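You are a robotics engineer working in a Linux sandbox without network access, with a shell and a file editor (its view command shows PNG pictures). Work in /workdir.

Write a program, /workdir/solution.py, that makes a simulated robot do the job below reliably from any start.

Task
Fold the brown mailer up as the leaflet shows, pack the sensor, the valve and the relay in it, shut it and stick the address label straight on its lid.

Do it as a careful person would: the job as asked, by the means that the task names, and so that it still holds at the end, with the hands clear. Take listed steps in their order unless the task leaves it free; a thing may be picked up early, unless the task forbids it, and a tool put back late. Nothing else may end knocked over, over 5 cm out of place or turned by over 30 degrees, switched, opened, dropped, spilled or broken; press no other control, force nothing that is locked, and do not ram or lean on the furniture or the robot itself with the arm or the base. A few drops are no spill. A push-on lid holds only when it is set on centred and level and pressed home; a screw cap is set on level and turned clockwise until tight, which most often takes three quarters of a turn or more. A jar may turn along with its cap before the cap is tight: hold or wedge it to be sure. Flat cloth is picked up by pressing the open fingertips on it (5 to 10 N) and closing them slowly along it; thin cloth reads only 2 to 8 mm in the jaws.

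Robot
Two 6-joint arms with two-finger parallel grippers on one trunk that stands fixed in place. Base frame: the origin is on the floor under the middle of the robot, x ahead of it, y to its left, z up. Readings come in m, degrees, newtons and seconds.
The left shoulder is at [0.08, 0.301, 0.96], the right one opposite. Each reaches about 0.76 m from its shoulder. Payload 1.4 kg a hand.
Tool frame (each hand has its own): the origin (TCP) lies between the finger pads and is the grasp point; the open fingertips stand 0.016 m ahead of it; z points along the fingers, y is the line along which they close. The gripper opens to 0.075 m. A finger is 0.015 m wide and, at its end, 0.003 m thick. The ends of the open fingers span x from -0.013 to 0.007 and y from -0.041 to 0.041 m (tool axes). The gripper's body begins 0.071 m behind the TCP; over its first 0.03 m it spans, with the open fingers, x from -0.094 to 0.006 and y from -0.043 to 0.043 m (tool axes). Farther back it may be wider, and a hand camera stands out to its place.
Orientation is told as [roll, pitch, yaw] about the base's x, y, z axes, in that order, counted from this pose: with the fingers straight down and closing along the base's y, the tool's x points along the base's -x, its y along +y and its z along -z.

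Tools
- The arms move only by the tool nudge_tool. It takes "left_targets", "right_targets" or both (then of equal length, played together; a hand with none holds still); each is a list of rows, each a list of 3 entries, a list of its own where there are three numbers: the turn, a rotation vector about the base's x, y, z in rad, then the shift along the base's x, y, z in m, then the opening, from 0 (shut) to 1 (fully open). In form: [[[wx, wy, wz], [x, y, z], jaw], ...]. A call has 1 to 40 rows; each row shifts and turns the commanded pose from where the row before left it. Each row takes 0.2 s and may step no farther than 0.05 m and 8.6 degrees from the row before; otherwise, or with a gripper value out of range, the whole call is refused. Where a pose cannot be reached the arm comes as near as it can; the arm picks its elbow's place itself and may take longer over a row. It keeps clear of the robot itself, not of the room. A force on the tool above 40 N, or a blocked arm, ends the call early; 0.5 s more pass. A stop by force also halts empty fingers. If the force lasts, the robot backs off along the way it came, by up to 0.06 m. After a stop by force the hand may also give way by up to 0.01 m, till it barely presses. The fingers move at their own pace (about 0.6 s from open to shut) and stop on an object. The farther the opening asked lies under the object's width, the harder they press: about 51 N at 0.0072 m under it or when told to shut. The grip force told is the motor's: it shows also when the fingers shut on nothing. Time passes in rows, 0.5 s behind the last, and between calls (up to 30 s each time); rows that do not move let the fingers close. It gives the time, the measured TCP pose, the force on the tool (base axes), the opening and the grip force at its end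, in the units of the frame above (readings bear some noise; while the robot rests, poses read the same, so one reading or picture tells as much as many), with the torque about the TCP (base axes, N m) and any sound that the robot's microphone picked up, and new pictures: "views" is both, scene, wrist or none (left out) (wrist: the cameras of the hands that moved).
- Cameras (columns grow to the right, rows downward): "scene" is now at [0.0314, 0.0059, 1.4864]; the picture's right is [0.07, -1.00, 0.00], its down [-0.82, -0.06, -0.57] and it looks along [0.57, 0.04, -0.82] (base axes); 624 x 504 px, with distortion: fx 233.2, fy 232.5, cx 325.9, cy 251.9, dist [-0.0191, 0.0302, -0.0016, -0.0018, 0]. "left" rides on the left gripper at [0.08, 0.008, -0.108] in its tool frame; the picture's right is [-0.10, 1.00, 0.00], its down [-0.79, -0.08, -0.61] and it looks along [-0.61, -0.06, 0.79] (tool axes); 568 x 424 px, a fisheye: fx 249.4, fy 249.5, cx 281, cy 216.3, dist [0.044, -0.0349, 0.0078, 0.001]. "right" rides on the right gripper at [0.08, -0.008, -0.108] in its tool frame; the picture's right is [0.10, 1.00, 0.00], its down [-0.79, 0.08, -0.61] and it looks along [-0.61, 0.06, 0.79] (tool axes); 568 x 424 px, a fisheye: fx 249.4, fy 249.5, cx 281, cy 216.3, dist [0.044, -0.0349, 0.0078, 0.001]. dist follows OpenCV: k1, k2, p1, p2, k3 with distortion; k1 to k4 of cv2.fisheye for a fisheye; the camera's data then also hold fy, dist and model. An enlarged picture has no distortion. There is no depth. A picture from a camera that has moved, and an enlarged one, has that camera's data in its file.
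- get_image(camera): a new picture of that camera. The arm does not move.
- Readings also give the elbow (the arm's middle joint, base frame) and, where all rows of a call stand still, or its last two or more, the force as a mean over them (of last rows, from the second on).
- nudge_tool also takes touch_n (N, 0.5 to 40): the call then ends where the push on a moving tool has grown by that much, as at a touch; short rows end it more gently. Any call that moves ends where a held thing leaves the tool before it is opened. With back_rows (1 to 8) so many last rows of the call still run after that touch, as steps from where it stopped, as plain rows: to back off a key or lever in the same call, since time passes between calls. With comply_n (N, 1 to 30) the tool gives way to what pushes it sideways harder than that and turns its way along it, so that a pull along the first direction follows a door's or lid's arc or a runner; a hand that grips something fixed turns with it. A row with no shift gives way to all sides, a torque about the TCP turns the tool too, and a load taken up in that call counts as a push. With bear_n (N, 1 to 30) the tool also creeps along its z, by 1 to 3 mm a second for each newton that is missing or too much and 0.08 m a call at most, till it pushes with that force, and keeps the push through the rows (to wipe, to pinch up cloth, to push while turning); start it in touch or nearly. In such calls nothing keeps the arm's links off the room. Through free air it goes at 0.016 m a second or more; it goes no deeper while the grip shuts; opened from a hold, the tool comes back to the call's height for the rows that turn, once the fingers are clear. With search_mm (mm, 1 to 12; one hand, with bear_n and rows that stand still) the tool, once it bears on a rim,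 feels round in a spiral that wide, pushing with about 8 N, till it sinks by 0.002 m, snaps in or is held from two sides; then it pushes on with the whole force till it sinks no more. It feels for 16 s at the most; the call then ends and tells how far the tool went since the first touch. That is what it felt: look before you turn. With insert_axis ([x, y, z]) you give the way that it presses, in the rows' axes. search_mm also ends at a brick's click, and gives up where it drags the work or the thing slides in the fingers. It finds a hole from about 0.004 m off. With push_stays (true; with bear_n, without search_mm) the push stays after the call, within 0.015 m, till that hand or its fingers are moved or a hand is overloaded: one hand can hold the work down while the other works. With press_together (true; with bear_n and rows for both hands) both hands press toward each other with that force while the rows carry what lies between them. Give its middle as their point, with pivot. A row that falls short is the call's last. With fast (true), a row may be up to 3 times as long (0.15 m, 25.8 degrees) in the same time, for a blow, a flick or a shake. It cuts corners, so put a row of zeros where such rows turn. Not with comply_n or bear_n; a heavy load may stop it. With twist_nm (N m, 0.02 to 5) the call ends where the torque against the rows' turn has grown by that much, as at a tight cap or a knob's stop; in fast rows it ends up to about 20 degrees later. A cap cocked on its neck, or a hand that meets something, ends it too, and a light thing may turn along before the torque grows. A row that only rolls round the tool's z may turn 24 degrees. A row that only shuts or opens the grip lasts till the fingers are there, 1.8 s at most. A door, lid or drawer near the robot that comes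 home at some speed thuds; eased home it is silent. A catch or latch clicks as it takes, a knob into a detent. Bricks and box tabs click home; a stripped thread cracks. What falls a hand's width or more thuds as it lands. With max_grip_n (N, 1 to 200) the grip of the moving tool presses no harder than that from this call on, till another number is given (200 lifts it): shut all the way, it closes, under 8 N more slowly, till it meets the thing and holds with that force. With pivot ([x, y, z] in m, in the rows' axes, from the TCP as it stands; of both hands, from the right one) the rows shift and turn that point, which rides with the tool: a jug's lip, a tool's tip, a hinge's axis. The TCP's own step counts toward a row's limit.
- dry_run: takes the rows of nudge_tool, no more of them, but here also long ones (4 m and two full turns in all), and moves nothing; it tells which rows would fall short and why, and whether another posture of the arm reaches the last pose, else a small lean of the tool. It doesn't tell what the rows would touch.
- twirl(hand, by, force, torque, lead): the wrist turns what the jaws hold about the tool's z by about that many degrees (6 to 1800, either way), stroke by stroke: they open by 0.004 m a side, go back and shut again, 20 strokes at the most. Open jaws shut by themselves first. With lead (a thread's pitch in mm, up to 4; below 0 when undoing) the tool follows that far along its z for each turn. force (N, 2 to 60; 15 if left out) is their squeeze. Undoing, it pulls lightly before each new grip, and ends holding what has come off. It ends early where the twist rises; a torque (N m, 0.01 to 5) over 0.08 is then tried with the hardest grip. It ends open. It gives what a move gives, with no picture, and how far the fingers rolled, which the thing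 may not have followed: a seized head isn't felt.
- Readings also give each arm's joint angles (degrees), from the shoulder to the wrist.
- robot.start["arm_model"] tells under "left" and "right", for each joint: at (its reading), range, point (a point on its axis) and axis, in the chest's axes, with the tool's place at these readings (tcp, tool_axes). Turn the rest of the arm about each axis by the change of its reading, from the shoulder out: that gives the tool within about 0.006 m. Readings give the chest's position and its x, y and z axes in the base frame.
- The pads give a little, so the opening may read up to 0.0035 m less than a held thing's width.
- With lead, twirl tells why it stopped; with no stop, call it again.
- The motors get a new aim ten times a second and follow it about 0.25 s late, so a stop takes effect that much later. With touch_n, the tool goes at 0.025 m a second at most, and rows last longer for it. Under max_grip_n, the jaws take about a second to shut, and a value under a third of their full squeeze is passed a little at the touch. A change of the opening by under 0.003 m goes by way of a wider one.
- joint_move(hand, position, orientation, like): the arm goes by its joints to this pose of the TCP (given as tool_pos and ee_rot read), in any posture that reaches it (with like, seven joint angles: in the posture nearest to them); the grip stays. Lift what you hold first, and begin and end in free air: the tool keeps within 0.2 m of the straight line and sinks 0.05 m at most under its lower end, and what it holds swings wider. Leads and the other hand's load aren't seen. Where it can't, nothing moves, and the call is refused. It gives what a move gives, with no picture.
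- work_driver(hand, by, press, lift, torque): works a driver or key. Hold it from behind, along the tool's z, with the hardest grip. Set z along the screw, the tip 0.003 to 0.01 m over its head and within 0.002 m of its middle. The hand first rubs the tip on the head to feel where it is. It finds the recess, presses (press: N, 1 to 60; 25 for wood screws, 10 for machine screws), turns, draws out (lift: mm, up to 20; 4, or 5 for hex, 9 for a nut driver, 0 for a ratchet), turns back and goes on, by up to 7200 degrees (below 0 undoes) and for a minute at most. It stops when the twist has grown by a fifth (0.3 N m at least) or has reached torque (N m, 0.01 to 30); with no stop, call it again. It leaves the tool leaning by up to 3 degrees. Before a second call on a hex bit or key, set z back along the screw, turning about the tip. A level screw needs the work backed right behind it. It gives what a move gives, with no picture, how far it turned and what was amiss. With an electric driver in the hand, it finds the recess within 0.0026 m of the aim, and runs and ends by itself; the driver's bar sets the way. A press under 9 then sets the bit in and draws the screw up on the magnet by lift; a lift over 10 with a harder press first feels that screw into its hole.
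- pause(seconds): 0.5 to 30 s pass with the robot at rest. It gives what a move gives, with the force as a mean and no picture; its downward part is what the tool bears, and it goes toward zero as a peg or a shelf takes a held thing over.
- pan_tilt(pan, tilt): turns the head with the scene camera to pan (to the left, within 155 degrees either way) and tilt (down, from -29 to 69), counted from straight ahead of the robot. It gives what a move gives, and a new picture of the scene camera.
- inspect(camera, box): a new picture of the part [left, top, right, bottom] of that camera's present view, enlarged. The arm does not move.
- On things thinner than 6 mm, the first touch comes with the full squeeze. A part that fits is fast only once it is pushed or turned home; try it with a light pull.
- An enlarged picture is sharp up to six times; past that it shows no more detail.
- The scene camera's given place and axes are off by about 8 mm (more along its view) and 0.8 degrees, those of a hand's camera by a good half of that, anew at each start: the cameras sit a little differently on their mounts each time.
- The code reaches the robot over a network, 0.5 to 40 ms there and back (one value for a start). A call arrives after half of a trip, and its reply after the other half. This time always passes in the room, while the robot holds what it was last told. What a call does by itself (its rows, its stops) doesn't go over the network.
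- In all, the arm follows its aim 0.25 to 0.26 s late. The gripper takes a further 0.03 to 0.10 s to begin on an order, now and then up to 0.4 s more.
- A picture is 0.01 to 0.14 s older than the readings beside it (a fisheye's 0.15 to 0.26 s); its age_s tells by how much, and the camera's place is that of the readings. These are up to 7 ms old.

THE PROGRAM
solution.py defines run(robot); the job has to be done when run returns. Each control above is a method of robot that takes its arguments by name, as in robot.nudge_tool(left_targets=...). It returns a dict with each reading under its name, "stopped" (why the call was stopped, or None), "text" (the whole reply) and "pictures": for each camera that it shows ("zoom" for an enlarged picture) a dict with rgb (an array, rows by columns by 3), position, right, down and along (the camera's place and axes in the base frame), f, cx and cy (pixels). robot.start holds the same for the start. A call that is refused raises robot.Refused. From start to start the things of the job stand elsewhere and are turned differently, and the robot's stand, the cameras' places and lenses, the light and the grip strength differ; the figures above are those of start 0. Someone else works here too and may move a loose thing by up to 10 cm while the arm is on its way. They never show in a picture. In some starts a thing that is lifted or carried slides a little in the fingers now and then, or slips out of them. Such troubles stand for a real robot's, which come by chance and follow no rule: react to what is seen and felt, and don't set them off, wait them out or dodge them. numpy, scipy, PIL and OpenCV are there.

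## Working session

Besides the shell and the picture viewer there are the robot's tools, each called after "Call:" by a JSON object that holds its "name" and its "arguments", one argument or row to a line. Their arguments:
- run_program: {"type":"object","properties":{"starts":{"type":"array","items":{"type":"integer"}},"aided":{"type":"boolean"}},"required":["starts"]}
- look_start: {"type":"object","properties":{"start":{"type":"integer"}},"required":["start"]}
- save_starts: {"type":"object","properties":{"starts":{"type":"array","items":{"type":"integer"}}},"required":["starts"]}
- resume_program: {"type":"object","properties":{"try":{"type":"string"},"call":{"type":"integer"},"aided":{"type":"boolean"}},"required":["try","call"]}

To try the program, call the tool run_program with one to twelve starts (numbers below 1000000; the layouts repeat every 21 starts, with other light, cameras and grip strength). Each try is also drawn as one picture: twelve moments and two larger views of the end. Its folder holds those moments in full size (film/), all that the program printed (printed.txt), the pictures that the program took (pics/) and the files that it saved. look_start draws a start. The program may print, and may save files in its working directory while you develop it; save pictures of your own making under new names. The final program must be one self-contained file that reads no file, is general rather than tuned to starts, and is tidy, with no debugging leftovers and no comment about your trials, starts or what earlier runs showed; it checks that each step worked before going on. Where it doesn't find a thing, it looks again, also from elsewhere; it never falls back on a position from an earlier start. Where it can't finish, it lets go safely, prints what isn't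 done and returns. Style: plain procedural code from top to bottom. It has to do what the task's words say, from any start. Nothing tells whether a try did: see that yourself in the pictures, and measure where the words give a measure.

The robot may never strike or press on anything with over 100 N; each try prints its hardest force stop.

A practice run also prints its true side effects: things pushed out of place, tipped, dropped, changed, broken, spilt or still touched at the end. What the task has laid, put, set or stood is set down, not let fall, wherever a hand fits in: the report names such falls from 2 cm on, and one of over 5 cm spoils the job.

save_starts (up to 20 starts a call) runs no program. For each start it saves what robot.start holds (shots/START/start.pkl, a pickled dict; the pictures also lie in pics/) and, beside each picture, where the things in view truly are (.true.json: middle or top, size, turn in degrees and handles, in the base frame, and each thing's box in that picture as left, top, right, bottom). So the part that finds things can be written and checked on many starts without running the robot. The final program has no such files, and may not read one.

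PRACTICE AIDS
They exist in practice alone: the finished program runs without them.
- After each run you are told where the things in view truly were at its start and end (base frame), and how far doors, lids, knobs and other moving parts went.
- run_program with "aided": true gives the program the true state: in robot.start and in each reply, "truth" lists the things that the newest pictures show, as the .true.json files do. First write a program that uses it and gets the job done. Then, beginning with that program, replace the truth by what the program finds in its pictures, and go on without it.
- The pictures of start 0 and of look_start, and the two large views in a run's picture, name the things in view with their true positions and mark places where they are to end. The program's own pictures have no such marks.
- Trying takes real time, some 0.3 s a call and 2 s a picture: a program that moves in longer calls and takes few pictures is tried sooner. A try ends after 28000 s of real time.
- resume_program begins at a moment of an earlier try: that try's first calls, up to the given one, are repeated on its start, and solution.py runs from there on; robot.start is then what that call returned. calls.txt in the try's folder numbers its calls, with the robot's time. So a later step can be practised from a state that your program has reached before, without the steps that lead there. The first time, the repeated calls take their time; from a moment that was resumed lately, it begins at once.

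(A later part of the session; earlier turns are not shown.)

```bash
cd /workdir; cat src/c_see.py src/e_find.py src/i_label.py; cat dev/e29.py dev/t29.py dev/mk.sh dev/dbg.py
```

```text
# ---------------------------------------------------------------- pictures

def camera_pose(pic):
    T = shift(1000 * np.array(pic['position']))
    u, _, v = np.linalg.svd(np.column_stack([pic['right'], pic['down'], pic['along']]))
    T[:3, :3] = u @ v
    return T


def project(pic, p):
    """Pixels of points given in the camera's axes."""
    x, y, z = np.moveaxis(p, -1, 0)
    k = pic.get('dist')
    if 'fish' in str(pic.get('model')):
        r = np.hypot(x, y) + 1e-9
        t = np.minimum(np.arctan2(r, z), 1.6)
        g = t * (1 + k[0] * t ** 2 + k[1] * t ** 4 + k[2] * t ** 6 + k[3] * t ** 8) / r
        x, y = x * g, y * g
    else:
        x, y = x / np.maximum(z, 1), y / np.maximum(z, 1)
        if k is not None:
            r = np.minimum(x * x + y * y, 4)
            g = 1 + k[0] * r + k[1] * r * r
            x, y = x * g + 2 * k[2] * x * y + k[3] * (r + 2 * x * x), y * g + k[2] * (r + 2 * y * y) + 2 * k[3] * x * y
    return np.stack([pic['cx'] + pic['f'] * x, pic['cy'] + pic.get('fy', pic['f']) * y], -1)


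def sample(image, px):
    return cv2.remap(image, px.astype(np.float32), None, cv2.INTER_LINEAR, borderValue=0)


def prepare(pic):
    """Adds to a picture how brown each pixel is, how much like the table, and where it shows anything."""
    rgb = pic['rgb'].astype(np.float32)
    red, green, blue = np.moveaxis(cv2.GaussianBlur(rgb, (0, 0), 0.8) + 4, -1, 0)
    warm, mid = np.log(red / blue), np.log(green / blue)
    valid = np.ones(warm.shape, np.uint8)
    if 'fish' in str(pic.get('model')):
        valid[:] = 0
        cv2.circle(valid, (int(pic['cx']), int(pic['cy'])), 268, 1, -1)
    grey = (valid > 0) & (blue > 50) & (warm < 0.1) & (warm > -0.45)
    if grey.any():
        warm, mid = warm - np.median(warm[grey]), mid - np.median(mid[grey])
    pic['brown'] = ((warm > 0.3) & (warm < 1.15) & (mid > 0.42 * warm) & (mid < 0.8 * warm)).astype(np.float32)
    ratio = np.median((blue / red)[pic['brown'] > 0]) if pic['brown'].any() else 0.55
    pic['pale'] = rgb[..., 2] - 0.8 * ratio * rgb[..., 0]
    pic['red'] = cv2.GaussianBlur(rgb[..., 0] - 0.4 * rgb[..., 2], (0, 0), 1)
    pic['warm'], pic['valid'] = warm, cv2.erode(valid, np.ones((5, 5), np.uint8), borderValue=0)
    return pic


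def mailer_mask(pic, T, poses, scale=1):
    """The pixels that the mailer covers, with T leading from its axes to the camera's."""
    mask = np.zeros(np.multiply(pic['valid'].shape, scale), np.uint8)
    for name, (points, _) in RIMS.items():
        px = np.clip(project(pic, at(T @ poses[name], np.concatenate([points, points.mean(0)[None]]))), -3000, 3000)
        for face in ((px + 0.5) * scale - 0.5) * 8:
            cv2.fillPoly(mask, [face.astype(np.int32)], 1, shift=3)
    return mask


def match_outline(pic, T, folds, reach):
    """Pairs points of the mailer's outline with the nearest border between card and background in the picture."""
    poses = panel_poses(folds)
    mask = mailer_mask(pic, T, poses, 2).astype(np.float32)
    names, points, px, normal = [], [], [], []
    for name, (rim, way) in RIMS.items():
        p = project(pic, at(T @ poses[name], rim))
        n = unit(project(pic, at(T @ poses[name], rim + way)) - p)[..., ::-1] * [1, -1]
        plus, minus = (sample(mask, (p + k * n) * 2 + 0.5) for k in (2.5, -2.5))
        n = n * np.sign(minus - plus)[..., None]
        outer = (np.sum((p - p[::-1]) * n, -1) > 0) & (abs(minus - plus) > 0.9)
        outer &= sample(mask, (p + 7 * n) * 2 + 0.5) < 0.1
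        names += [name] * outer.sum()
        points.append(rim[outer]), px.append(p[outer]), normal.append(n[outer])
    names, points, px, normal = np.array(names), np.vstack(points), np.vstack(px), np.vstack(normal)
    if len(px) == 0:
        return names, points, px, normal, 0
    steps = np.arange(-reach - 6, reach + 6.1, 0.5)
    line = px[:, None] + steps[:, None] * normal[:, None]
    pale, brown, valid = (sample(pic[k].astype(np.float32), line) for k in ('pale', 'brown', 'valid'))
    i = np.arange(12, len(steps) - 12)
    rise = (pale[:, i + 2] - pale[:, i - 2]) / (pale[:, i + 5] + 10).clip(10)
    good = (brown[:, i - 12] > 0.5) & (brown[:, i + 7] < 0.5) & (brown[:, i + 12] < 0.5) & (valid[:, i + 5] * valid[:, i - 12] > 0.9)
    rise = np.where(good & (rise > 0.1), pale[:, i + 2] - pale[:, i - 2], 0)
    best = np.argmax(rise / (1 + (steps[i] / reach) ** 2), 1)
    rows = np.arange(len(px))
    found = (rise[rows, best] > 0) & (best > 0) & (best < len(i) - 1)
    near = i[best][:, None] + np.arange(-3, 4)
    slope = (pale[rows[:, None], near + 1] - pale[rows[:, None], near - 1]).clip(1e-3) ** 2
    offset = (steps[near] * slope).sum(1) / slope.sum(1)
    seen = int(((valid[:, len(steps) // 2] > 0.9) & (brown[:, len(steps) // 2 - 12] > 0.5)).sum())
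    return names[found], points[found], (px + offset[:, None] * normal)[found], normal[found], seen


def match_lines(pic, T, folds, reach):
    """Pairs points of the creases, cuts and slots in view with the nearest dark lines in the picture."""
    poses = panel_poses(folds)
    lines = [line for line in LINES if all(abs(folds.get(name, 0)) < 8 for name in line[1])]
    if not lines:
        return np.array([], str), np.zeros((0, 3)), np.zeros((0, 2)), np.zeros((0, 2)), 0
    names = np.array([panel for panel, _, p in lines for _ in p])
    points = np.vstack([p for _, _, p in lines])
    here, along, across = (np.vstack([at(poses[panel], p + unit(p[1] - p[0]) @ R) for panel, _, p in lines])
                           for R in (np.zeros((3, 3)), np.eye(3), turn(Z, 90)[:3, :3]))
    px, along, across = (project(pic, at(T, p)) for p in (here, along, across))
    along = unit(along - px)
    normal = along[:, ::-1] * [1, -1]
    scale = abs(np.sum((across - px) * normal, 1))
    steps = np.arange(-reach - 1, reach + 1.1, 0.5)
    line = px[:, None] + steps[:, None] * normal[:, None]
    flank = (np.maximum(3, 5 * scale)[:, None] * normal)[:, None]
    middle, one, other = (sum(sample(pic['red'], line + k * flank + j * along[:, None]) for j in (-2, 0, 2)) for k in (0, 1, -1))
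    clear = np.min([sample(pic['brown'] * pic['valid'], line + k * flank) for k in (1.3, -1.3)], 0) > 0.9
    depth = np.where(clear, 1 - middle / np.minimum(one, other).clip(10), 0)
    best = np.argmax(depth / (1 + (steps / reach) ** 2), 1)
    deepest = depth[np.arange(len(px)), best]
    weight = (depth - 0.5 * deepest[:, None]).clip(0) * (abs(steps - steps[best, None]) < 2 + 3 * scale[:, None])
    offset = weight @ steps / (weight.sum(1) + 1e-9)
    seen = clear[:, len(steps) // 2] & (scale > 0.5) & ~hidden(here, inv(T)[:3, 3], poses)
    found = seen & (deepest > 0.05) & (best > 0) & (best < len(steps) - 1)
    return names[found], points[found], (px + offset[:, None] * normal)[found], normal[found], int(seen.sum())


def match(pic, T, folds, reach):
    edges, lines = match_outline(pic, T, folds, reach), match_lines(pic, T, folds, min(reach, 10))
    if reach > 12:
        return edges
    return (*[np.concatenate(pair) for pair in zip(edges[:4], lines[:4])], edges[4] + lines[4])


def outline_misses(pic, T, folds, pairs):
    names, points, px, normal, _ = pairs
    poses = panel_poses(folds)
    moved = np.empty_like(points)
    for name in set(names):
        moved[names == name] = at(poses[name], points[names == name])
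    return np.sum((project(pic, at(T, moved)) - px) * normal, 1)


def fit_shape(pic, explain, spread):
    """Finds rough numbers v, within three times their spread, for which the mailer covers the brown of a picture."""
    worth = pic['brown'] - 0.4

    def score(v):
        (T,), folds = explain(v)
        return (mailer_mask(pic, T, panel_poses(folds)) * worth).sum() - 30 * np.sum((v / spread) ** 2)

    v = np.zeros(len(spread))
    for size in (1, 0.5, 0.25, 0.12):
        for step in size * np.diag(spread)[spread > 1.9]:
            v = max((v + k * step for k in (0, 1, -1, 2, -2)), key=score)
    return v


def fit_outline(pics, explain, spread, reaches, start=0):
    """Finds the numbers v, each about as large as its spread, for which explain(v) lays the mailer on the pictures.

    explain gives the mailer's pose in each camera, and its folds. Returned are v, the information that the
    pictures hold on it, and the share of the outline in view that fits.
    """
    spread = np.asarray(spread, float)
    v = np.zeros(len(spread)) + start

    def misses(v):
        poses, folds = explain(v)
        return np.concatenate([outline_misses(p, T, folds, m) for p, T, m in zip(pics, poses, matches)])

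    for reach in reaches:
        poses, folds = explain(v)
        matches = [match(p, T, folds, reach) for p, T in zip(pics, poses)]
        miss = misses(v)
        J = np.column_stack([(misses(v + 0.05 * e) - miss) / 0.05 for e in np.eye(len(v))])
        step = np.zeros(len(v))
        for width in reach * np.array([1, 0.6, 0.4, 0.3, 0.25, 0.25]):
            weight = 1 / (1 + ((miss + J @ step) / width) ** 2) ** 2 / (4 * width) ** 2
            information = J.T @ (J * weight[:, None])
            step = -np.linalg.solve(information + np.diag(spread ** -2), J.T @ (weight * miss) + v / spread ** 2)
        v = v + step
    return v, information, (abs(misses(v)) < 1.3).sum() / max(sum(m[4] for m in matches), 100)


# ---------------------------------------------------------------- finding the mailer, and where the hands truly are

MOUNT = {'left': twist(np.array([79.8, 7.9, -107.3, -28.43, -31.37, 91.77])),
         'right': twist(np.array([79.8, -7.9, -107.3, -30.55, -27.72, 81.10]))}
FINGER_EDGE = np.array([(6.5, 44.5, -8), (6, 40, 16), (6, 37.5, 16), (-6, 37.5, 16), (-27, 38, -8)])


def picture(camera):
    call('pause', seconds=0.5)
    return prepare(dict(call('get_image', camera=camera)['pictures'][camera]))


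def scene_camera(pic):
    return camera_pose(pic) @ S['scene']


def hand_camera(h):
    return tool_pose(h) @ S[h]['mount']


def enlarged(place, half):
    """An enlarged picture of what the scene camera sees round a place."""
    view = S['view']
    p = at(inv(scene_camera(view)), place)
    u, v = project(view, p)
    size = view['f'] * half / p[2]
    height, width = view['rgb'].shape[:2]
    box = np.clip([u - size, v - 0.8 * size, u + size, v + 0.8 * size], 0, [width - 1, height - 1] * 2)
    return prepare(dict(call('inspect', camera='scene', box=[int(b) for b in box])['pictures']['zoom']))


def from_above(pic, camera, image, height=0, scale=3):
    """An image of a camera laid on the table's plane; rows run along x and columns along y, scale mm each."""
    x, y = np.mgrid[100:900:scale, -700:700:scale].astype(float)
    return sample(image, project(pic, at(inv(camera), np.stack([x, y, np.full_like(x, TABLE + height)], -1))))


def find_blank(pic):
    """The pose of the flat blank, by trying its shape at every turn."""
    brown = from_above(pic, scene_camera(pic), pic['brown'], scale=5)
    brown = np.pad(2 * brown - 1, 70, constant_values=-1)
    best = (-1e9, None)
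    for yaw in range(0, 360, 4):
        shape = np.zeros((141, 141), np.float32)
        for _, _, _, outline in PANELS.values():
            corners = np.array(outline) @ turn(Z, yaw)[:2, :2].T / 5 + 70
            cv2.fillPoly(shape, [np.round(corners[:, ::-1]).astype(np.int32)], 1)
        _, score, _, (j, i) = cv2.minMaxLoc(cv2.matchTemplate(brown, shape, cv2.TM_CCORR))
        if score / shape.sum() > best[0]:
            best = (score / shape.sum(), flat_pose(100 + 5 * i, -700 + 5 * j, yaw))
    return best[1] if best[0] > 0.3 else None


def fit_mount(h, pic):
    """The hand camera's place on the hand, from the open fingertips in front of the card."""
    rgb = pic['rgb'].astype(np.float32)
    red = rgb[..., 0] - 0.8 * rgb[..., 2]
    t = np.r_[np.arange(0.1, 0.95, 0.07), 1.3, 1.5, 1.7, np.arange(3.1, 3.95, 0.07)]
    edge = np.column_stack([np.interp(t, range(5), c) for c in FINGER_EDGE.T])
    ahead = np.column_stack([np.interp(t + 0.01, range(5), c) for c in FINGER_EDGE.T])
    edge, ahead = (np.vstack([e, e * [1, -1, 1]]) for e in (edge, ahead))
    v = np.zeros(3)

    def pixels(v, points=edge):
        return project(pic, at(inv(shift(v) @ MOUNT[h]), points))

    for reach in (14, 10, 5, 3, 3):
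        px = pixels(v)
        normal = unit(pixels(v, ahead) - px)[:, ::-1] * [-1, 1] * np.sign(edge[:, 1:2])
        steps = np.arange(-reach, reach + 0.1, 0.25)
        line = px[:, None] + steps[:, None] * normal[:, None]
        rise = (sample(red, line + normal[:, None]) - sample(red, line - normal[:, None])).clip(0)
        rise *= (rise > 0.6 * rise.max(1, keepdims=True)) & (abs(steps - steps[rise.argmax(1), None]) < 2)
        good = rise.max(1) > 0.4 * np.percentile(rise.max(1), 80)
        found = px + normal * ((rise @ steps) / (rise.sum(1) + 1e-9))[:, None]
        fit = least_squares(lambda v: np.r_[np.sum((pixels(v) - found) * normal, 1)[good], v / 10], v,
                            loss='cauchy', f_scale=reach / 5)
        v = fit.x
    return shift(v) @ MOUNT[h] if (abs(fit.fun) < 1).sum() > 0.7 * len(edge) else None


def sight(pic, camera, box):
    """The flat blank's pose in a camera, from a guess that may be some degrees off."""
    pivot = shift(0, 0, -200 if 'dist' in pic else 0)

    def explain(v):
        return [inv(camera @ pivot @ twist(v) @ inv(pivot)) @ box], {}

    v, _, share = fit_outline([pic], explain, [15] * 3 + [4] * 3, (40, 40, 30, 20, 12, 7, 4, 3, 3))
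    return explain(v)[0][0] if share > 0.5 else None


def find_mailer():
    """Finds the flat blank with the scene camera, and by it that camera's true height and tilt."""
    for pan, tilt in ((0, 58), (15, 50), (-15, 64)):
        S['view'] = prepare(dict(call('pan_tilt', pan=pan, tilt=tilt)['pictures']['scene']))
        box = find_blank(S['view'])
        if box is None:
            continue
        pic = enlarged(at(box, [0, 70, 0]), 330)
        T = sight(pic, scene_camera(pic), box)
        if T is not None:
            S['box'] = box
            return pic, T
    raise Failed('the flat mailer is not to be seen')


def calibrate(scene_pic, scene_sight):
    """Finds the offsets of all joints and the cameras' true places from views of the flat blank."""
    views = []
    centre = at(S['box'], [0, 30, 0])
    for h, s in SIDE.items():
        mounts = []
        for yaw, lean, height in ((20, (0, 0), 70), (80, (0, -0.3), 90), (-35, (0.3, -0.2), 100), (45, (0.1, 0), 60)):
            frame = flat_pose(min(centre[0], 440), centre[1] + 20 * s, -s * yaw)
            travel(**{h: [aim([-40, 0, height], [lean[0], s * lean[1], -1], Y, frame=frame, jaw=OPEN)]})
            pic = picture(h)
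            mounts.append(fit_mount(h, pic))
            T = sight(pic, hand_camera(h), S['box'])
            if T is not None:
                views.append((h, read_joints(h), T))
        travel(**{h: [parked(h)]})
        mounts = [m for m in mounts if m is not None]
        if not mounts or sum(v[0] == h for v in views) < 2:
            raise Failed('the %s camera does not show the blank and the fingers' % h)
< truncated lines 308-312 >
...cene_sight)
        out = [scene[:3, 3] / 6, rotvec(scene) / 0.5, v[3:] / 2]
        for h, q, T in views:
            seen = box @ inv(S[h]['mount'] @ T)
            told = forward(h, q + (v[3:9] if h == 'left' else v[9:]))
            out += [(seen - told)[:3, 3] / 1.5, rotvec(seen @ inv(told)) / [0.4, 0.4, 0.8], (seen - forward(h, q))[:3, 3] / 10]
        return np.concatenate(out)

    fit = least_squares(misses, np.zeros(15), loss='soft_l1')
    v = fit.x
    S['box'] = S['box'] @ flat_pose(*v[:3], 0)
    S['scene'] = inv(camera_pose(scene_pic)) @ S['box'] @ inv(scene_sight)
    for h, offsets in (('left', v[3:9]), ('right', v[9:])):
        S[h]['offsets'] = offsets
        S[h]['way'] = way(forward(h, S[h]['q'] + offsets))
    debug('calibration', v[3:9], v[9:], [S[h]['mount'][:3, 3] - MOUNT[h][:3, 3] for h in SIDE], round(np.sqrt(np.mean(fit.fun ** 2)), 2), len(views))


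def look(h=None, moved=3, unsure=None, half=290):
    """Updates the mailer's pose and unsure folds from the scene camera, or these and the hand's pose from its camera."""
    unsure = unsure or {}
    pic = picture(h) if h else enlarged(at(S['box'], [0, 40, 60]), half)
    if h:
        S[h]['local'] = np.zeros(6)
    camera = tool_pose(h) if h else scene_camera(pic)

    def state(v):
        folds = {**S['folds'], **{name: S['folds'].get(name, 0) + a for name, a in zip(unsure, v[9:])}}
        return S['box'] @ flat_pose(*v[:3], 0), folds

    def explain(v):
        box, folds = state(v)
        return [inv(twist_at(camera, v[3:9]) @ S[h]['mount'] if h else camera @ twist(v[3:9])) @ box], folds

    own = [1.5, 1.5, 2, 0.6, 0.6, 1] if h else [0.3] * 3 + [0.03] * 3
    spread = np.array([moved, moved, moved / 2.5] + own + list(unsure.values()), float)
    if h:
        v, _, share = fit_outline([pic], explain, spread, (20, 12, 7, 4, 3, 3))
    else:
        v, _, share = fit_outline([pic], explain, spread, (12, 7, 4, 3, 3), fit_shape(pic, explain, spread))
    debug('look', h, v, round(share, 2), overlay=(pic, explain(v)[0][0], state(v)[1]))
    if share > 0.3:
        S['box'], S['folds'] = state(v)
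        if h:
            S[h]['local'] = v[3:9]
    if h:
        S[h]['way'] = {**S[h]['way'], 'pose': twist_at(forward(h, S[h]['q'] + S[h]['offsets']), S[h]['local'] - S[h]['trim'])}
    return share > 0.3


# ---------------------------------------------------------------- the label
# Its own axes: the origin is its middle, x runs from its free end toward the feeder, z up.

FEEDER = 75.0  # its height
PINCH = 18  # how much of the label goes between the fingers


def best_places(score, count):
    """The highest peaks of a stack of score maps, as (score, map, row, column)."""
    top, peaks = score.max(0), []
    for _ in range(count):
        i, j = np.unravel_index(top.argmax(), top.shape)
        peaks.append((top[i, j], score[:, i, j].argmax(), i, j))
        cv2.circle(top, (int(j), int(i)), 15, -9, -1)
    return peaks


def label_guesses(pic):
    """Places where a pale oblong lies on a dark block."""
    grey = from_above(pic, scene_camera(pic), pic['rgb'].astype(np.float32).mean(2), FEEDER)
    grey = np.clip(grey / np.median(grey[60:160, 130:330]), 0.5, 0.9)
    x, y = np.mgrid[-105:106:3, -105:106:3]
    yaws, score = range(-60, 61, 6), []
    for yaw in yaws:
        u, v = x * cos(yaw) + y * sin(yaw), abs(y * cos(yaw) - x * sin(yaw))
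        pale, dark = (abs(u) < 43) & (v < 28), (u > -10) & (u < 75) & (v < 54) & ((u > 49) | (v > 34))
        score.append(cv2.filter2D(grey, -1, pale / pale.sum() - dark / dark.sum()))
    return [flat_pose(100 + 3 * i, -700 + 3 * j, yaws[k], TABLE + FEEDER) for s, k, i, j in best_places(np.array(score), 3) if s > 0.2]


def fit_label(pic, camera, guess, reaches=(9, 5, 3, 2, 2)):
    """The pose of the label in its plane, from its pale rim; None where that does not show."""
    t = np.linspace(-0.9, 0.9, 20)[:, None]
    sides = ((45 * X, 30 * Y), (-45 * X, 30 * Y), (30 * Y, 45 * X), (-30 * Y, 45 * X))
    rim, out = np.vstack([a + t * b for a, b in sides]), np.vstack([unit(a) + 0 * t for a, _ in sides])
    grey = np.log(pic['rgb'].astype(np.float32).mean(2) + 10)
    for reach in reaches:
        steps = np.arange(-reach - 1, reach + 1.1, 0.25)
        line = sample(grey, project(pic, at(inv(camera) @ guess, rim[:, None] + steps[:, None] * out[:, None])))
        fall = (line[:, :-8] - line[:, 8:]).clip(0) * (line[:, :-8] > np.percentile(line, 75) - 0.3)
        steps = steps[4:-4]
        weight = (fall - 0.6 * fall.max(1, keepdims=True)).clip(0) * (abs(steps - steps[fall.argmax(1), None]) < 2)
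        offset, good = weight @ steps / (weight.sum(1) + 1e-9), fall.max(1) > 0.12
        J = np.column_stack([out[:, :2], np.radians(np.cross(rim, out)[:, 2])])[good]
        fit = least_squares(lambda v: np.r_[J @ v - offset[good], v / 20], np.zeros(3), loss='cauchy', f_scale=reach / 3)
        guess = guess @ flat_pose(*fit.x, 0)
    debug('label', guess[:3, 3], round(heading(guess), 1), (abs(fit.fun[:-3]) < 1.2).sum())
    return guess if (abs(fit.fun[:-3]) < 1.2).sum() > 0.55 * len(rim) else None


def find_label():
    for pan, tilt in ((-25, 55), (-40, 48), (-10, 62)):
        S['view'] = prepare(dict(call('pan_tilt', pan=pan, tilt=tilt)['pictures']['scene']))
        for guess in label_guesses(S['view']):
            pic = enlarged(guess[:3, 3], 130)
            label = fit_label(pic, scene_camera(pic), guess)
            if label is not None:
                return label
    raise Failed('the label is not to be seen')


def by_label(label, grasp, pitch, **more):
    """The way of the right hand that pinches the label's free end, which is bent up by the pitch."""
    slant, sign = grasp
    return aim([0, 0, 0], [cos(slant), sin(slant), 0], sign * Z, frame=label @ shift(PINCH - 45, 0, 0) @ turn(Y, pitch), **more)


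def least_pitch(label, grasp):
    """The flattest pitch at which the arm can make that pinch, and from 40 mm higher too."""
    for pitch in range(24, 60, 3):
        if all(roomy('right', by_label(label @ shift(*p), grasp, pitch)['pose']) for p in ((0, 0, 0), (-25, 0, 30), (10, 0, 60))):
            return pitch
    return 99


def on_the_lid():
    """The pose that the label is to have, as the leaflet shows it."""
    return S['box'] @ flat_pose(18, 0, 90, 68)


def take_label(label):
    """Pinches the label's free end and peels it off the feeder; returns how it is held."""
    grasp = min(((slant, sign) for sign in (1, -1) for slant in (20, 10, 30, 0, 40, -10)),
                key=lambda g: least_pitch(label, g) + 1.5 * least_pitch(on_the_lid(), g))
    pitch = least_pitch(label, grasp)
    debug('grasp', grasp, pitch, least_pitch(on_the_lid(), grasp))
    w = by_label(label, grasp, pitch)
    travel(right=[shifted(backed(w, 35), 90 * Z, jaw=36), backed(w, 35)])
    settle('right', close=2)
    move(step=8, right=[backed(w, 0)])
    settle('right')
    peek('open', c=at(inv(S['box']), label[:3, 3]), half=130)
    move(rest=2, right=[{**w, 'jaw': 0}])
    rep('right'); peek('shut', c=at(inv(S['box']), label[:3, 3]), half=130)
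    move(step=6, right=[by_label(label @ shift(x, 0, z), grasp, pitch) for x, z in ((2, 15), (7, 32), (14, 50), (14, 90))])
    peek('lifted', c=at(inv(S['box']), label[:3, 3]), half=130)
    return grasp


def lay_label(grasp):
    """Sets the label's far edge on the lid, and lays the label down from there."""
    goal, free = on_the_lid(), 90 - PINCH
    pitch = least_pitch(goal, grasp)

    def held(height, above=0):
        return by_label(goal @ shift(free - np.sqrt(free ** 2 - height ** 2), 0, height + above), grasp, pitch)

    touch = free * sin(pitch)
    travel(right=[held(touch, 70), held(touch, 14)])
    settle('right')
    pic = enlarged(goal[:3, 3], 130)
    meant = goal @ shift(45, 0, 14) @ turn(Y, pitch) @ shift(-45, 0, 0)
    seen = fit_label(pic, scene_camera(pic), meant)
    peek('hover', c=(0, 0, 68), half=130)
    debug('off', (inv(meant) @ seen)[:2, 3], heading(inv(meant) @ seen))
    fix = meant @ inv(seen) @ held(touch, 14)['pose']
    fix = inv(held(touch, 14)['pose']) @ fix
    down = [{**w, 'pose': w['pose'] @ fix} for w in [held(touch, 14), held(touch, 4)] + [held(h) for h in np.linspace(touch, 6, 5)]]
    move(right=down[:1])
    settle('right')
    move(step=4, right=down[1:4])
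    peek('touch', c=(0, 0, 68), half=130)
    move(step=4, right=down[3:])
    rep('right'); peek('laid', c=(0, 0, 68), half=130)
    hold = aim([14, 22, 68], [sin(40), 0.15, -cos(40)], -X, force=-8 * Z, jaw=0)
    travel(left=[shifted(idle(hold, 70), -40 * X, jaw=0), idle(hold, 15)])
    move(step=6, left=[idle(hold), hold])
    move(step=4, right=[{**down[-1], 'jaw': 10}] * 2 + [shifted(down[-1], -12 * Y)])
    peek('going', c=(0, 0, 68), half=130)
    move(step=5, right=[shifted(down[-1], [0, -30, 2]), shifted(down[-1], [10, -35, 50])])
    lift(30, left=0)
    peek('gone', c=(0, 0, 68), half=130)


def rub_label():
    """Rubs the label on, stroke beside stroke, while the left hand holds the mailer."""
    hold = aim([-50, 0, 68], [sin(45), 0.15, -cos(45)], -X, force=-12 * Z, jaw=0)

    def rubbing(x, y, up=0, force=(0, 0, 0)):
        return aim([18 + x, y, 68 + up], [-0.1, -0.05, -1], -Y, force=force, jaw=0)

    move(step=12, left=[idle(hold, 20), idle(hold), hold])
    travel(right=[rubbing(0, 0, 70), rubbing(0, 40, 12)])
    settle('right', close=2)
    for x in (0, -13, 13, -26, 26):
        pinned('right', hold, [rubbing(x, 43, 12), rubbing(x, 43), rubbing(x, 43, 0, [0, 0, -4]), rubbing(x, 40, 0, [0, -2, -4]),
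                               rubbing(x, -47, 0, [0, -2, -4]), rubbing(x, -47), rubbing(x, -47, 12)], 12)
    lift(left=0, right=0)
    park()
def lab():
    t=D['truth'].get('address label'); return t and (np.array(t['centre'])*1000,t['yaw'],t['tilt'],t['size'],t['foot_top_z'])
_t=truths
def truths():
    t=D['truth'].get('address label'); b=D['truth'].get('brown mailer')
    if b: D['B']=flat_pose(b['centre'][0]*1000,b['centre'][1]*1000,b['yaw'])
    return '| label %s yaw %.0f tilt %d z %s box %s'%(at(inv(D['B']),np.array(t['centre'])*1000),wrap(t['yaw']-heading(D['B'])),t['tilt'],t['foot_top_z'],D['B'][:2,3]) if t and 'B' in D else ''
def run(robot):
    restore(robot); look(moved=4)
    L=flat_pose(521,-364,-22,815)
    travel(right=[way(shift(250,-480,1000)@DOWN)])
    p=enlarged(L[:3,3],130); L=fit_label(p,scene_camera(p),L)
    g=take_label(L); lay_label(g); checkpoint('laid'); rub_label(); peek('end',c=(0,0,68),half=130)
A={'front wall':90,'back wall':90,'lid':91,'tuck flap':89}
for n in('left','right'): A.update({n+' '+k:90 for k in('back ear','front ear','outer wall','wall top','inner wall','lid wing')})
SUR=dict(pose=(0.388,-0.009,-87),angles=A,mu_f=0.8,mu_c=0.45)
def enlarged(*a): call('inspect')
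def scene_camera(p): pass
def fit_label(p,c,g): return g
def run(robot):
    begin(robot); look(); park(); travel(right=[way(shift(250,-480,1000)@DOWN)])
    g=take_label(flat_pose(513,-365,-23,815)); lay_label(g); rub_label()
#!/bin/bash
# mk.sh prog.py [run folder, checkpoint]
cd /workdir; cat src/[a-y]_*.py dev/dbg.py $1 > solution.py
if [ -n "$2" ]; then echo "STATE='$(cat runs/$2/ck_$3.txt)'; STATE_N=$(cat runs/$2/ck_$3.n)" >> solution.py; echo call $(cat runs/$2/ck_$3.n); else echo "STATE=None" >> solution.py; fi
python3 -m py_compile solution.py
def overlay(pic,T,folds,up=1):
    im=cv2.resize(pic['rgb'],None,fx=up,fy=up,interpolation=cv2.INTER_CUBIC); im=np.clip(im*(225/np.percentile(im,95)),0,255).astype('u1').copy(); poses=panel_poses(folds)
    for name,(rim,_) in RIMS.items():
        p=project(pic,at(T@poses[name],rim.mean(0))); cv2.polylines(im,[(np.clip((p+.5)*up-.5,-3000,3000)*8).astype('i4')],True,(255,0,255),1,cv2.LINE_AA,3)
    for p in match(pic,T,folds,3)[2]: cv2.circle(im,tuple(((p+.5)*up).astype(int)),1,(0,255,0),-1)
    return im
def sheet(I,cols=3,w=None,out='/workdir/scratch/m.png'):
    w=w or I[0].shape[1]; h=int(w*I[0].shape[0]/I[0].shape[1]); I=[cv2.resize(i,(w,h),interpolation=cv2.INTER_AREA) for i in I]; I+=[I[0]*0]*(-len(I)%cols)
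    cv2.imwrite(out,np.vstack([np.hstack(I[i:i+cols]) for i in range(0,len(I),cols)])[...,::-1])
import pickle,zlib,base64,traceback,time
np.set_printoptions(precision=1,suppress=True,linewidth=200)
D=dict(n=0,k=0,truth={})
_call=call
def call(name,**kw):
    r=_call(name,**kw); D['n']+=1
    if not D.get('sur') and not D.get('replay'):
        with open('log.pkl','ab') as f: pickle.dump((name,{**r,'pictures':{k:{**p,'rgb':cv2.imencode('.png',p['rgb'])[1]} for k,p in (r.get('pictures') or {}).items()}}),f)
    if r.get('truth'): D['truth']={t['name'].replace('brown mailer ',''):t for t in r['truth']}; D['tn']=D['n']
    ex=[l for l in r.get('text','').split('\n') if l and name=='nudge_tool' and not l.startswith(('left_','right_','time','chest','head','left joint','right joint'))]
    if ex: print('  !',D['n'],ex)
    return r
_ov=overlay
def debug(*a,overlay=None):
    print('[%d]'%D['n'],*a,end='')
    if overlay and 'rgb' in overlay[0]:
        cv2.imwrite('o%03d.jpg'%D['n'],_ov(*overlay)[...,::-1])
        pickle.dump(({k:v for k,v in overlay[0].items() if k not in('brown','pale','warm','valid','red')},*overlay[1:]),open('o%03d.pkl'%D['n'],'wb'))
    print(' '+truths() if D.get('tn')==D['n'] else '')
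def truths():
    T=D['truth']; o=' '.join('%s=%.0f'%(k.replace('left ','L').replace('right ','R').replace(' wall','').replace(' ',''),v['now']) for k,v in T.items() if abs(v.get('now',0))>0.7)
    if 'brown mailer' in T: t=T['brown mailer']; o+=' box%s y%.0f t%d'%(at(inv(S['box']),np.array(t['centre'])*1000).round(0),wrap(t['yaw']-heading(S['box'])),t['tilt'])
    return '| '+o
def rep(h,tag=''):
    print('[%d]'%D['n'],tag,h[0],'at',where(h),'miss',miss(h),'rot',S['box'][:3,:3].T@rotvec(tool_pose(h)@inv(S[h]['way']['pose'])),'F',S['box'][:3,:3].T@S['reply'][h+'_contact_force'],'gap %.1f grip %.0f'%(gap(h),S['reply'][h+'_gripper_force']))
def peek(tag='',cam='scene',c=(0,0,30),half=170):
    if D.get('sur'): call('inspect')
    elif cam=='scene': p=enlarged(at(S['box'],c),half)
    else: p=picture(cam)
    debug(tag)
    if not D.get('sur') and not D.get('replay'): cv2.imwrite('o%03d.jpg'%D['n'],np.clip(p['rgb'][...,::-1]*(225/np.percentile(p['rgb'],95)),0,255).astype("u1"))
def checkpoint(name):
    st={k:v for k,v in S.items() if k not in('robot','reply','view')}; st['view']={k:(v if k!='rgb' else np.zeros(v.shape,'u1')) for k,v in S['view'].items() if k not in('brown','pale','warm','valid','red')}
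    st['reply']={k:v for k,v in S['reply'].items() if k not in('pictures','truth')}
    open('ck_%s.txt'%name,'w').write(base64.b64encode(zlib.compress(pickle.dumps(st))).decode()); print('CHECKPOINT',name,'call',D['n'],'t',S['reply']['time'])
    open('ck_%s.n'%name,'w').write(str(D['n']))
def restore(robot):
    S.update(pickle.loads(zlib.decompress(base64.b64decode(STATE)))); S['robot']=robot; D['n']=STATE_N
```

```bash
cd /workdir; cat src/f_fold.py
```

```text
# ---------------------------------------------------------------- creasing the flat blank

OTHER = {'left': 'right', 'right': 'left'}
LETTER = {'left': 'L', 'right': 'R'}


def park():
    travel(**{h: [parked(h)] for h in SIDE})


def lift(height=70, **jaws):
    """Takes the load off the named hands, sets their jaws, and raises them."""
    ways = {h: shifted(S[h]['way'], force=np.zeros(3)) for h in jaws}
    move(**{h: [w] + [{**w, 'jaw': jaws[h]}] * (3 if abs(jaws[h] - S[h]['jaw']) > 3 else 0) + [shifted(w, height * Z)]
            for h, w in ways.items()})


def slide(goal):
    """Drags the blank toward a pose with the shut fingers of both hands, turning it by 60 degrees at the most."""
    start = S['box'] @ shift(0, 35, 0)
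    path = (goal @ shift(0, 35, 0) - start)[:3, 3]
    spin = np.clip(wrap(heading(goal) - heading(start)), -60, 60)

    def pressing(h, t, down, drag=0):
        s = SIDE[h]
        places = [start[:3, 3] + u * path + at(turn(Z, (u - 0.5) * spin), [0, 100 * s, CARD + 1]) for u in (t, t + 0.01)]
        radial = (places[0] - [60, 300 * s, 0]) * [1, 1, 0]
        fingers = unit(radial) * np.clip((np.linalg.norm(radial) - 380) / 250, 0, 0.7) - Z
        return aim(places[0], fingers, at(turn(Z, (t - 0.5) * spin), Y), frame=np.eye(4), jaw=0,
                   force=down * (drag * unit(places[1] - places[0]) - Z))

    travel(**{h: [shifted(pressing(h, 0, 0), 90 * Z, jaw=0), shifted(pressing(h, 0, 0), 20 * Z)] for h in SIDE})
    move(step=8, **{h: [pressing(h, 0, 0), pressing(h, 0, 7)] for h in SIDE})
    move(step=15, rest=1, **{h: [pressing(h, t, 7, 0.55) for t in np.linspace(0, 1, 6)] for h in SIDE})
    lift(left=0, right=0)
    S['box'] = shift(path) @ start @ turn(Z, spin) @ shift(0, -35, 0)
    park()
    look(moved=25, half=330)


def crease(h, hinge, out, closing, length, force, slant):
    """A flap that hand h folds: a point of its hinge, the way to its free edge, the force that it takes there,
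    and how the fingers slant along the hinge."""
    return dict(h=h, hinge=np.array([*hinge, CARD / 2]), out=out, closing=closing, length=length, force=force, slant=slant)


def on_flap(c, angle, inset=0, push=0, turning=0, drop=0, lean=4.5, jaw=OPEN):
    """The way that puts the outer finger's pad under a flap at an angle, pushing toward its hinge and round it."""
    out = c['out']
    along, normal = out * cos(angle) + Z * sin(angle), Z * cos(angle) - out * sin(angle)
    place = c['hinge'] + (c['length'] - inset) * along - CARD / 2 * normal - drop * Z
    slant = c['slant'] * (1 + 0.75 * np.clip((angle - 10) / 50, 0, 1))
    sign = out @ c['closing']
    return aim(place, -out * sin(lean) - Z * cos(lean) + slant, sign * (out * cos(lean) - Z * sin(lean)),
               [5 * slant.any(), sign * jaw / 2, 16], turning * normal - push * along, jaw=jaw)


def pin(h, x, y, lean, ahead=0):
    """The way of shut fingers that hold the card down."""
    return aim([x, y, CARD + 1], [SIDE[h] * sin(lean), ahead, -cos(lean)], -X, force=-17 * Z, jaw=0)


def idle(w, up=0, **more):
    """The same way without its force, and higher."""
    return shifted(w, up * Z, np.zeros(3), **more)


def pinned(h, hold, ways, step=8):
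    """Moves hand h, while the other one holds the card down and leans against its push."""
    leaning = [{**hold, 'force': hold['force'] + w['force'] * [-0.7, -0.7, 0]} for w in ways]
    return move(step=step, **{h: ways, OTHER[h]: leaning})


def set_down(h, w, hold, jaw=0, height=80):
    """Brings hand h close over its way w, and the other one to its hold, which it comes to with that opening."""
    g = OTHER[h]
    travel(**{h: [idle(w, height, jaw=w['jaw']), idle(w, 25)], g: [idle(hold, height, jaw=jaw), idle(hold, 30)]})
    before = S['box']
    look(h)
    w, hold = ({**v, 'pose': S['box'] @ inv(before) @ v['pose']} for v in (w, hold))
    move(step=6, **{h: [idle(w, 8)], g: [idle(hold)] + [idle(hold, jaw=0)] * (3 if jaw else 0) + [hold]})
    settle(h, close=1.2)
    return hold


def catch_edge(c, hold, top, push):
    """Lifts a flat flap by the friction of one pad on its edge, far enough for it to stay off the table."""
    h, force = c['h'], c['force']
    for attempt in range(4):
        start = on_flap(c, 0, -6)
        pinned(h, hold, [start, shifted(start, force=-5 * Z), on_flap(c, 0, -6, 1, -3), on_flap(c, 0, 0, 3, -3),
                         on_flap(c, 0, 0, push, -5)], 4)
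        debug('in', miss(h))
        rise = np.degrees(np.array([0, 4.5, 14, 28]) / c['length'])
        for angle, share in zip(rise, (-0.55, 0.17, 0.45, 0.72)):
            pinned(h, hold, [on_flap(c, angle, 0, push, share * force)], 5)
        pinned(h, hold, [on_flap(c, (rise[-1] + top) / 2, 0, push, force), on_flap(c, top, 0, push, force)], 7)
        caught = -miss(h) @ c['out'] < 22
        debug('catch', caught, miss(h))
        pinned(h, hold, [on_flap(c, top), on_flap(c, 0.7 * top, -6), on_flap(c, 0.3 * top, -10)], 12)
        if caught:
            return
    raise Failed('the edge of a flap slips off the finger')


def swept(c, angle, effort=1, jaw=24):
    """The way of the finger that takes a flap round: under its edge at first, then on its outer face."""
    t = np.clip((angle - 45) / 40, 0, 1)
    drop = min(12, c['length'] * sin(min(angle, 90)) - 1.5) * (1 - t)
    return on_flap(c, angle, 13 * t, effort * (3.5 - 2.8 * t), effort * c['force'] * (1 + 0.15 * t), drop, 18,
                   OPEN + t * (jaw - OPEN))


def sweep(c, rest, top):
    """The ways that take a flap from where it rests to an angle."""
    under = swept(c, rest, 0)
    ways = [shifted(under, 10 * c['out'], jaw=under['jaw']), shifted(under, force=-2.5 * c['out'])]
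    ways += [swept(c, a) for a in np.linspace(rest + 12, min(top, 168), int((top - rest) / 13))]
    return ways + [on_flap(c, 178, 13, 0, 10, 0, 18, 24)] * (top == 180)


def let_go(c, top, bottom):
    return [swept(c, a, 0) for a in range(top, bottom - 1, -15)]


def crease_back_ear(h):
    s = SIDE[h]
    ear = crease(h, (-90 * s, 85), -s * X, -X, 54, 2.6, 0 * Y)
    hold = set_down(h, on_flap(ear, 0, -6), pin(OTHER[h], 40 * s, 85, 10, 0.3))
    catch_edge(ear, hold, 45, 7)
    peek('caught', c=(0, 60, 20))
    pinned(h, hold, sweep(ear, 12, 180), 9)
    pinned(h, hold, let_go(ear, 160, 70), 14)
    lift(**{h: S[h]['jaw'], OTHER[h]: 0})
    S['folds']['back ear' + LETTER[h]] = 90


def wall_frame(wall, angle):
    """The mailer's axes, turned along with the front or the back wall."""
    t = 1 if wall == 'back' else -1
    return S['box'] @ turn(t * X, angle, np.array([0, 59 * t, CARD / 2]))


def start_front_crease():
    """Pins the front wall and tilts the rest of the blank up by an ear: the wall then stays off the table."""
    grasp, hold = aim([-90, 85, 25], -Z, -X), pin('right', 35, -73, 12)
    travel(left=[idle(grasp, 70, jaw=40)], right=[idle(hold, 90, jaw=0), idle(hold, 20)])
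    move(step=10, left=[grasp], right=[idle(hold), hold])
    move(rest=2, left=[{**grasp, 'jaw': 0}])
    debug('pinch', gap('left'), miss('left'))

    def tilted(angle, force):
        T = wall_frame('front', -angle) @ inv(S['box'])
        return {**grasp, 'pose': T @ grasp['pose'], 'force': T[:3, 2] * force}

    move(step=12, left=[tilted(a, min(3.2, a / 4)) for a in (12, 24, 38)])
    debug('tilted', miss('left'))
    move(step=15, left=[tilted(24, 0), tilted(12, 0), tilted(6, 0), tilted(0, -1)],
         right=[shifted(hold, force=-8 * Z), idle(hold), idle(hold, 10), idle(hold, 25)])
    lift(left=40, right=0)
    S['folds']['front'] = 12


def crease_front():
    wall = crease('left', (-38, -59), -Y, Y, 65, 4.5, 0.4 * X)
    rest = S['folds']['front']
    hold = set_down('left', sweep(wall, rest, 90)[0], pin('right', 15, -18, 50))
    pinned('left', hold, sweep(wall, rest, 90) + let_go(wall, 80, 35))
    far = pin('right', 22, 30, 50)
    move(step=10, right=[idle(hold), idle(hold, 15), idle(far, 15), idle(far), far])
    pinned('left', far, sweep(wall, 40, 180))
    debug('178', miss('left'))
    pinned('left', far, let_go(wall, 165, 60), 12)
    lift(left=S['left']['jaw'], right=0)
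    S['folds'].update({'front': 86, 'front earL': -39, 'front earR': -39})


def crease_front_ear(h):
    """Pushes a front ear round till it lies on the wall, which the other hand holds."""
    s = SIDE[h]

    def behind(angle, force):
        along, normal = -s * X * cos(angle) + Y * sin(angle), s * X * sin(angle) + Y * cos(angle)
        return aim([-90 * s, -60, 38] + 40 * along - 7 * normal, [0.3 * s, 0.02, -1] + 0.3 * normal, -X, force=force * normal, jaw=0)

    rest = int(S['folds']['front ear' + LETTER[h]])
    hold = aim([55 * s, -61, 40], [-0.45 * s, 0, -1], -s * Y, force=-12 * Z, jaw=0)
    hold = set_down(h, behind(rest - 30, 0), hold, jaw=40)
    pinned(h, hold, [behind(rest - 30, 0), behind(rest, 1)] + [behind(a, 3) for a in range(rest + 20, 165, 15)] + [behind(175, 6)], 9)
    debug('ear', miss(h)); peek('ear flat')
    pinned(h, hold, [behind(a, 0) for a in range(160, 59, -20)], 14)
    lift(**{h: 0, OTHER[h]: 30})
    S['folds']['front ear' + LETTER[h]] = 90


# ---------------------------------------------------------------- rolling the side walls

def rolling(h, angle, effort=1):
    """The way of the finger that takes a side flap up (to 90) and its inner wall over and down (to 270).

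    The other finger comes down behind the outer wall.
    """
    out = -SIDE[h] * X

    def toward(a):
        return out * cos(a) + Z * sin(a)

    rise, over = min(angle, 90), max(angle - 90, 0)
    place = (93 * out + CARD / 2 * Z + 65.5 * toward(rise) + 6.5 * toward(rise + over / 2) + 44 * toward(angle)
             - np.interp(angle, [18, 35, 55], [14, 8, 2.5]) * toward(angle + 90) + 22 * Y)
    lean = np.interp(angle, [55, 90, 150, 180, 225, 255], [50, 32, 30, 22, 8, 0])
    jaw = np.interp(angle, [85, 135, 180, 200, 225, 250, 270], [0, 60, 58, 50, 40, 24, 12])
    force = (np.interp(angle, [85, 105, 200, 240], [2, 4.5, 4.5, 2]) * toward(angle + 90)
             - np.interp(angle, [30, 90, 130, 170], [0.5, 2, 1, 0]) * toward(angle))
    force = force if angle < 190 else force * Z
    return aim(place, -out * sin(lean) - Z * cos(lean) + np.interp(angle, [20, 70], [0.4, 0.9]) * Y,
               SIDE[h] * (out * cos(lean) - Z * sin(lean)),
               [0, -SIDE[h] * (jaw / 2 + np.interp(angle, [150, 210], [2.5, 0])), 16], effort * force, jaw=jaw)


def crease_side(h):
    """Gets a pad under a side flap while the other hand lifts the mailer by its front wall, and creases the flap.

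    Returns the way of that other hand, which still holds the wall.
    """
    s, g = SIDE[h], OTHER[h]

    def under(angle, force):
        along, normal = -s * X * cos(angle) + Z * sin(angle), s * X * sin(angle) + Z * cos(angle)
        lean = np.interp(angle, [40, 90], [50, 30])
        return aim([-93 * s, -15, 0] + 131 * along, [s * sin(lean), np.interp(angle, [15, 60], [0.15, 0.5]), -cos(lean)], -X,
                   [0, s * OPEN / 2, -8], force * (normal - 0.25 * along), jaw=OPEN)

    beside = shifted(under(14, 0), -40 * s * X, jaw=OPEN)
    hold = set_down(h, beside, aim([38 * s, -61, 38], [-0.45 * s, 0, -1], -s * Y, force=-2 * Z, jaw=0), jaw=36)
    move(step=14, **{h: [beside, under(14, 0)], g: [idle(hold, 56)] * 2})
    hold = shifted(hold, force=-14 * Z)
    move(step=10, **{h: [under(14, 0.5), under(14, 1.2), under(14, 1.4)], g: [idle(hold, 25), idle(hold), hold]})
    debug('down')
    pinned(h, hold, [under(a, 2) for a in range(22, 93, 10)], 12)
    debug('up', miss(h)); peek('up')
    pinned(h, hold, [under(a, 0) for a in (80, 60, 45, 30)] + [shifted(under(30, 0), [-75 * s, 0, 20])], 20)
    S['folds']['outer' + LETTER[h]] = 42
    return hold


def on_back_ear(h, angle, lean, force=(0, 0, 0)):
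    """The way that pinches a back ear while its wall stands at an angle."""
    place = at(inv(S['box']) @ wall_frame('back', angle), [-90 * SIDE[h], 95, 27])
    return aim(place, [0, sin(lean), -cos(lean)], -X, force=force, jaw=0)


def raise_back(h):
    """Stands the back wall up by its ear, in several goes, and returns the way that holds it so."""
    g = OTHER[h]
    hold = pin(g, 35 * SIDE[h], -12, 12, 0.5)
    rest = S['folds'].get('back', 0)
    travel(**{h: [idle(on_back_ear(h, rest, 12), 80, jaw=36)], g: [idle(hold, 150, jaw=0), idle(hold, 40)]})
    move(step=12, **{g: [idle(hold), shifted(hold, force=-9 * Z)]})
    for _ in range(8):
        lean = next(a for a in range(-2, 40, 2) if margin(h, idle(on_back_ear(h, rest, a), 15)['pose']) > 3)
        grasp = on_back_ear(h, rest, lean)
        move(step=14, **{h: [idle(grasp, 12, jaw=36), idle(grasp)]})
        settle(h, close=2, tries=2)
        move(rest=2, **{h: [grasp]})
        spin = min(56 - lean, 87 - rest)
        ways = [on_back_ear(h, rest + a, lean + a, -6 * Z) for a in np.linspace(0, spin, 6)]
        move(step=11, **{h: ways})
        rep(h, 'raised')
        S['folds']['back'] = rest + spin
        look(moved=4, unsure={'back': 5})
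        lean += spin
        if lean + 87 - S['folds']['back'] < 58:
            break
        move(step=15, **{h: [idle(w) for w in ways[-2:1:-1]] + [idle(ways[2], jaw=36)] * 2})
        rest = 0.56 * S['folds']['back'] - 11
    lift(140, **{g: 0})
    travel(**{g: [parked(g)]})
    for _ in range(4):
        lean += 87 - S['folds']['back']
        S['folds']['back'] = 87
        held = on_back_ear(h, 87, lean, -10 * Z)
        move(step=8, **{h: [held]})
        look(moved=4, unsure={'back': 4})
        if abs(S['folds']['back'] - 87) < 2:
            return held
    raise Failed('the back wall does not stand up')


def roll_side(h, hold):
    """Stands a creased side flap up, turns its inner wall over and down, and squeezes it till the tabs click."""
    beside = shifted(rolling(h, 28, 0), -35 * SIDE[h] * X, jaw=0)
    travel(**{h: [shifted(beside, [-20 * SIDE[h], 0, 90], jaw=0), beside]})
    pinned(h, hold, [rolling(h, 28, 0)] + [rolling(h, a, np.clip((a - 40) / 45, 0.1, 1)) for a in range(36, 91, 9)], 12)
    debug('up', miss(h)); peek('up')
    pinned(h, hold, [rolling(h, a) for a in range(105, 181, 15)], 10)
    debug('level', miss(h)); peek('level')
    pinned(h, hold, [rolling(h, a) for a in range(195, 241, 15)], 8)
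    debug('down', miss(h), gap(h)); peek('down')
    pinned(h, hold, [rolling(h, a) for a in (250, 260, 270)], 6)
    debug('270', miss(h), gap(h)); peek('270')
    pinned(h, hold, [shifted(rolling(h, 270), force=-8 * Z, jaw=9), shifted(rolling(h, 270), force=-14 * Z, jaw=0)], 6)
    rep(h, 'squeezed')
    lift(90, **{h: 36})
    lift(90, **{OTHER[h]: 36})
    S['folds'].update({name + LETTER[h]: 90 for name in ('outer', 'top', 'inner')})


def press_side(h):
    """Presses a rolled wall down from above; tells whether its tabs clicked."""
    top = aim([-87.5 * SIDE[h], 0, 69], -Z, SIDE[h] * Y, jaw=56)
    above = shifted(top, [-30 * SIDE[h], -30, 70], jaw=56)
    travel(**{h: [above, shifted(top, 12 * Z)]})
    settle(h, close=1)
    said = move(step=6, rest=2, **{h: [shifted(top, force=-3 * Z), shifted(top, force=-20 * Z)]})
    move(step=15, **{h: [idle(top), idle(top, 15), above]})
    return 'click' in said
```

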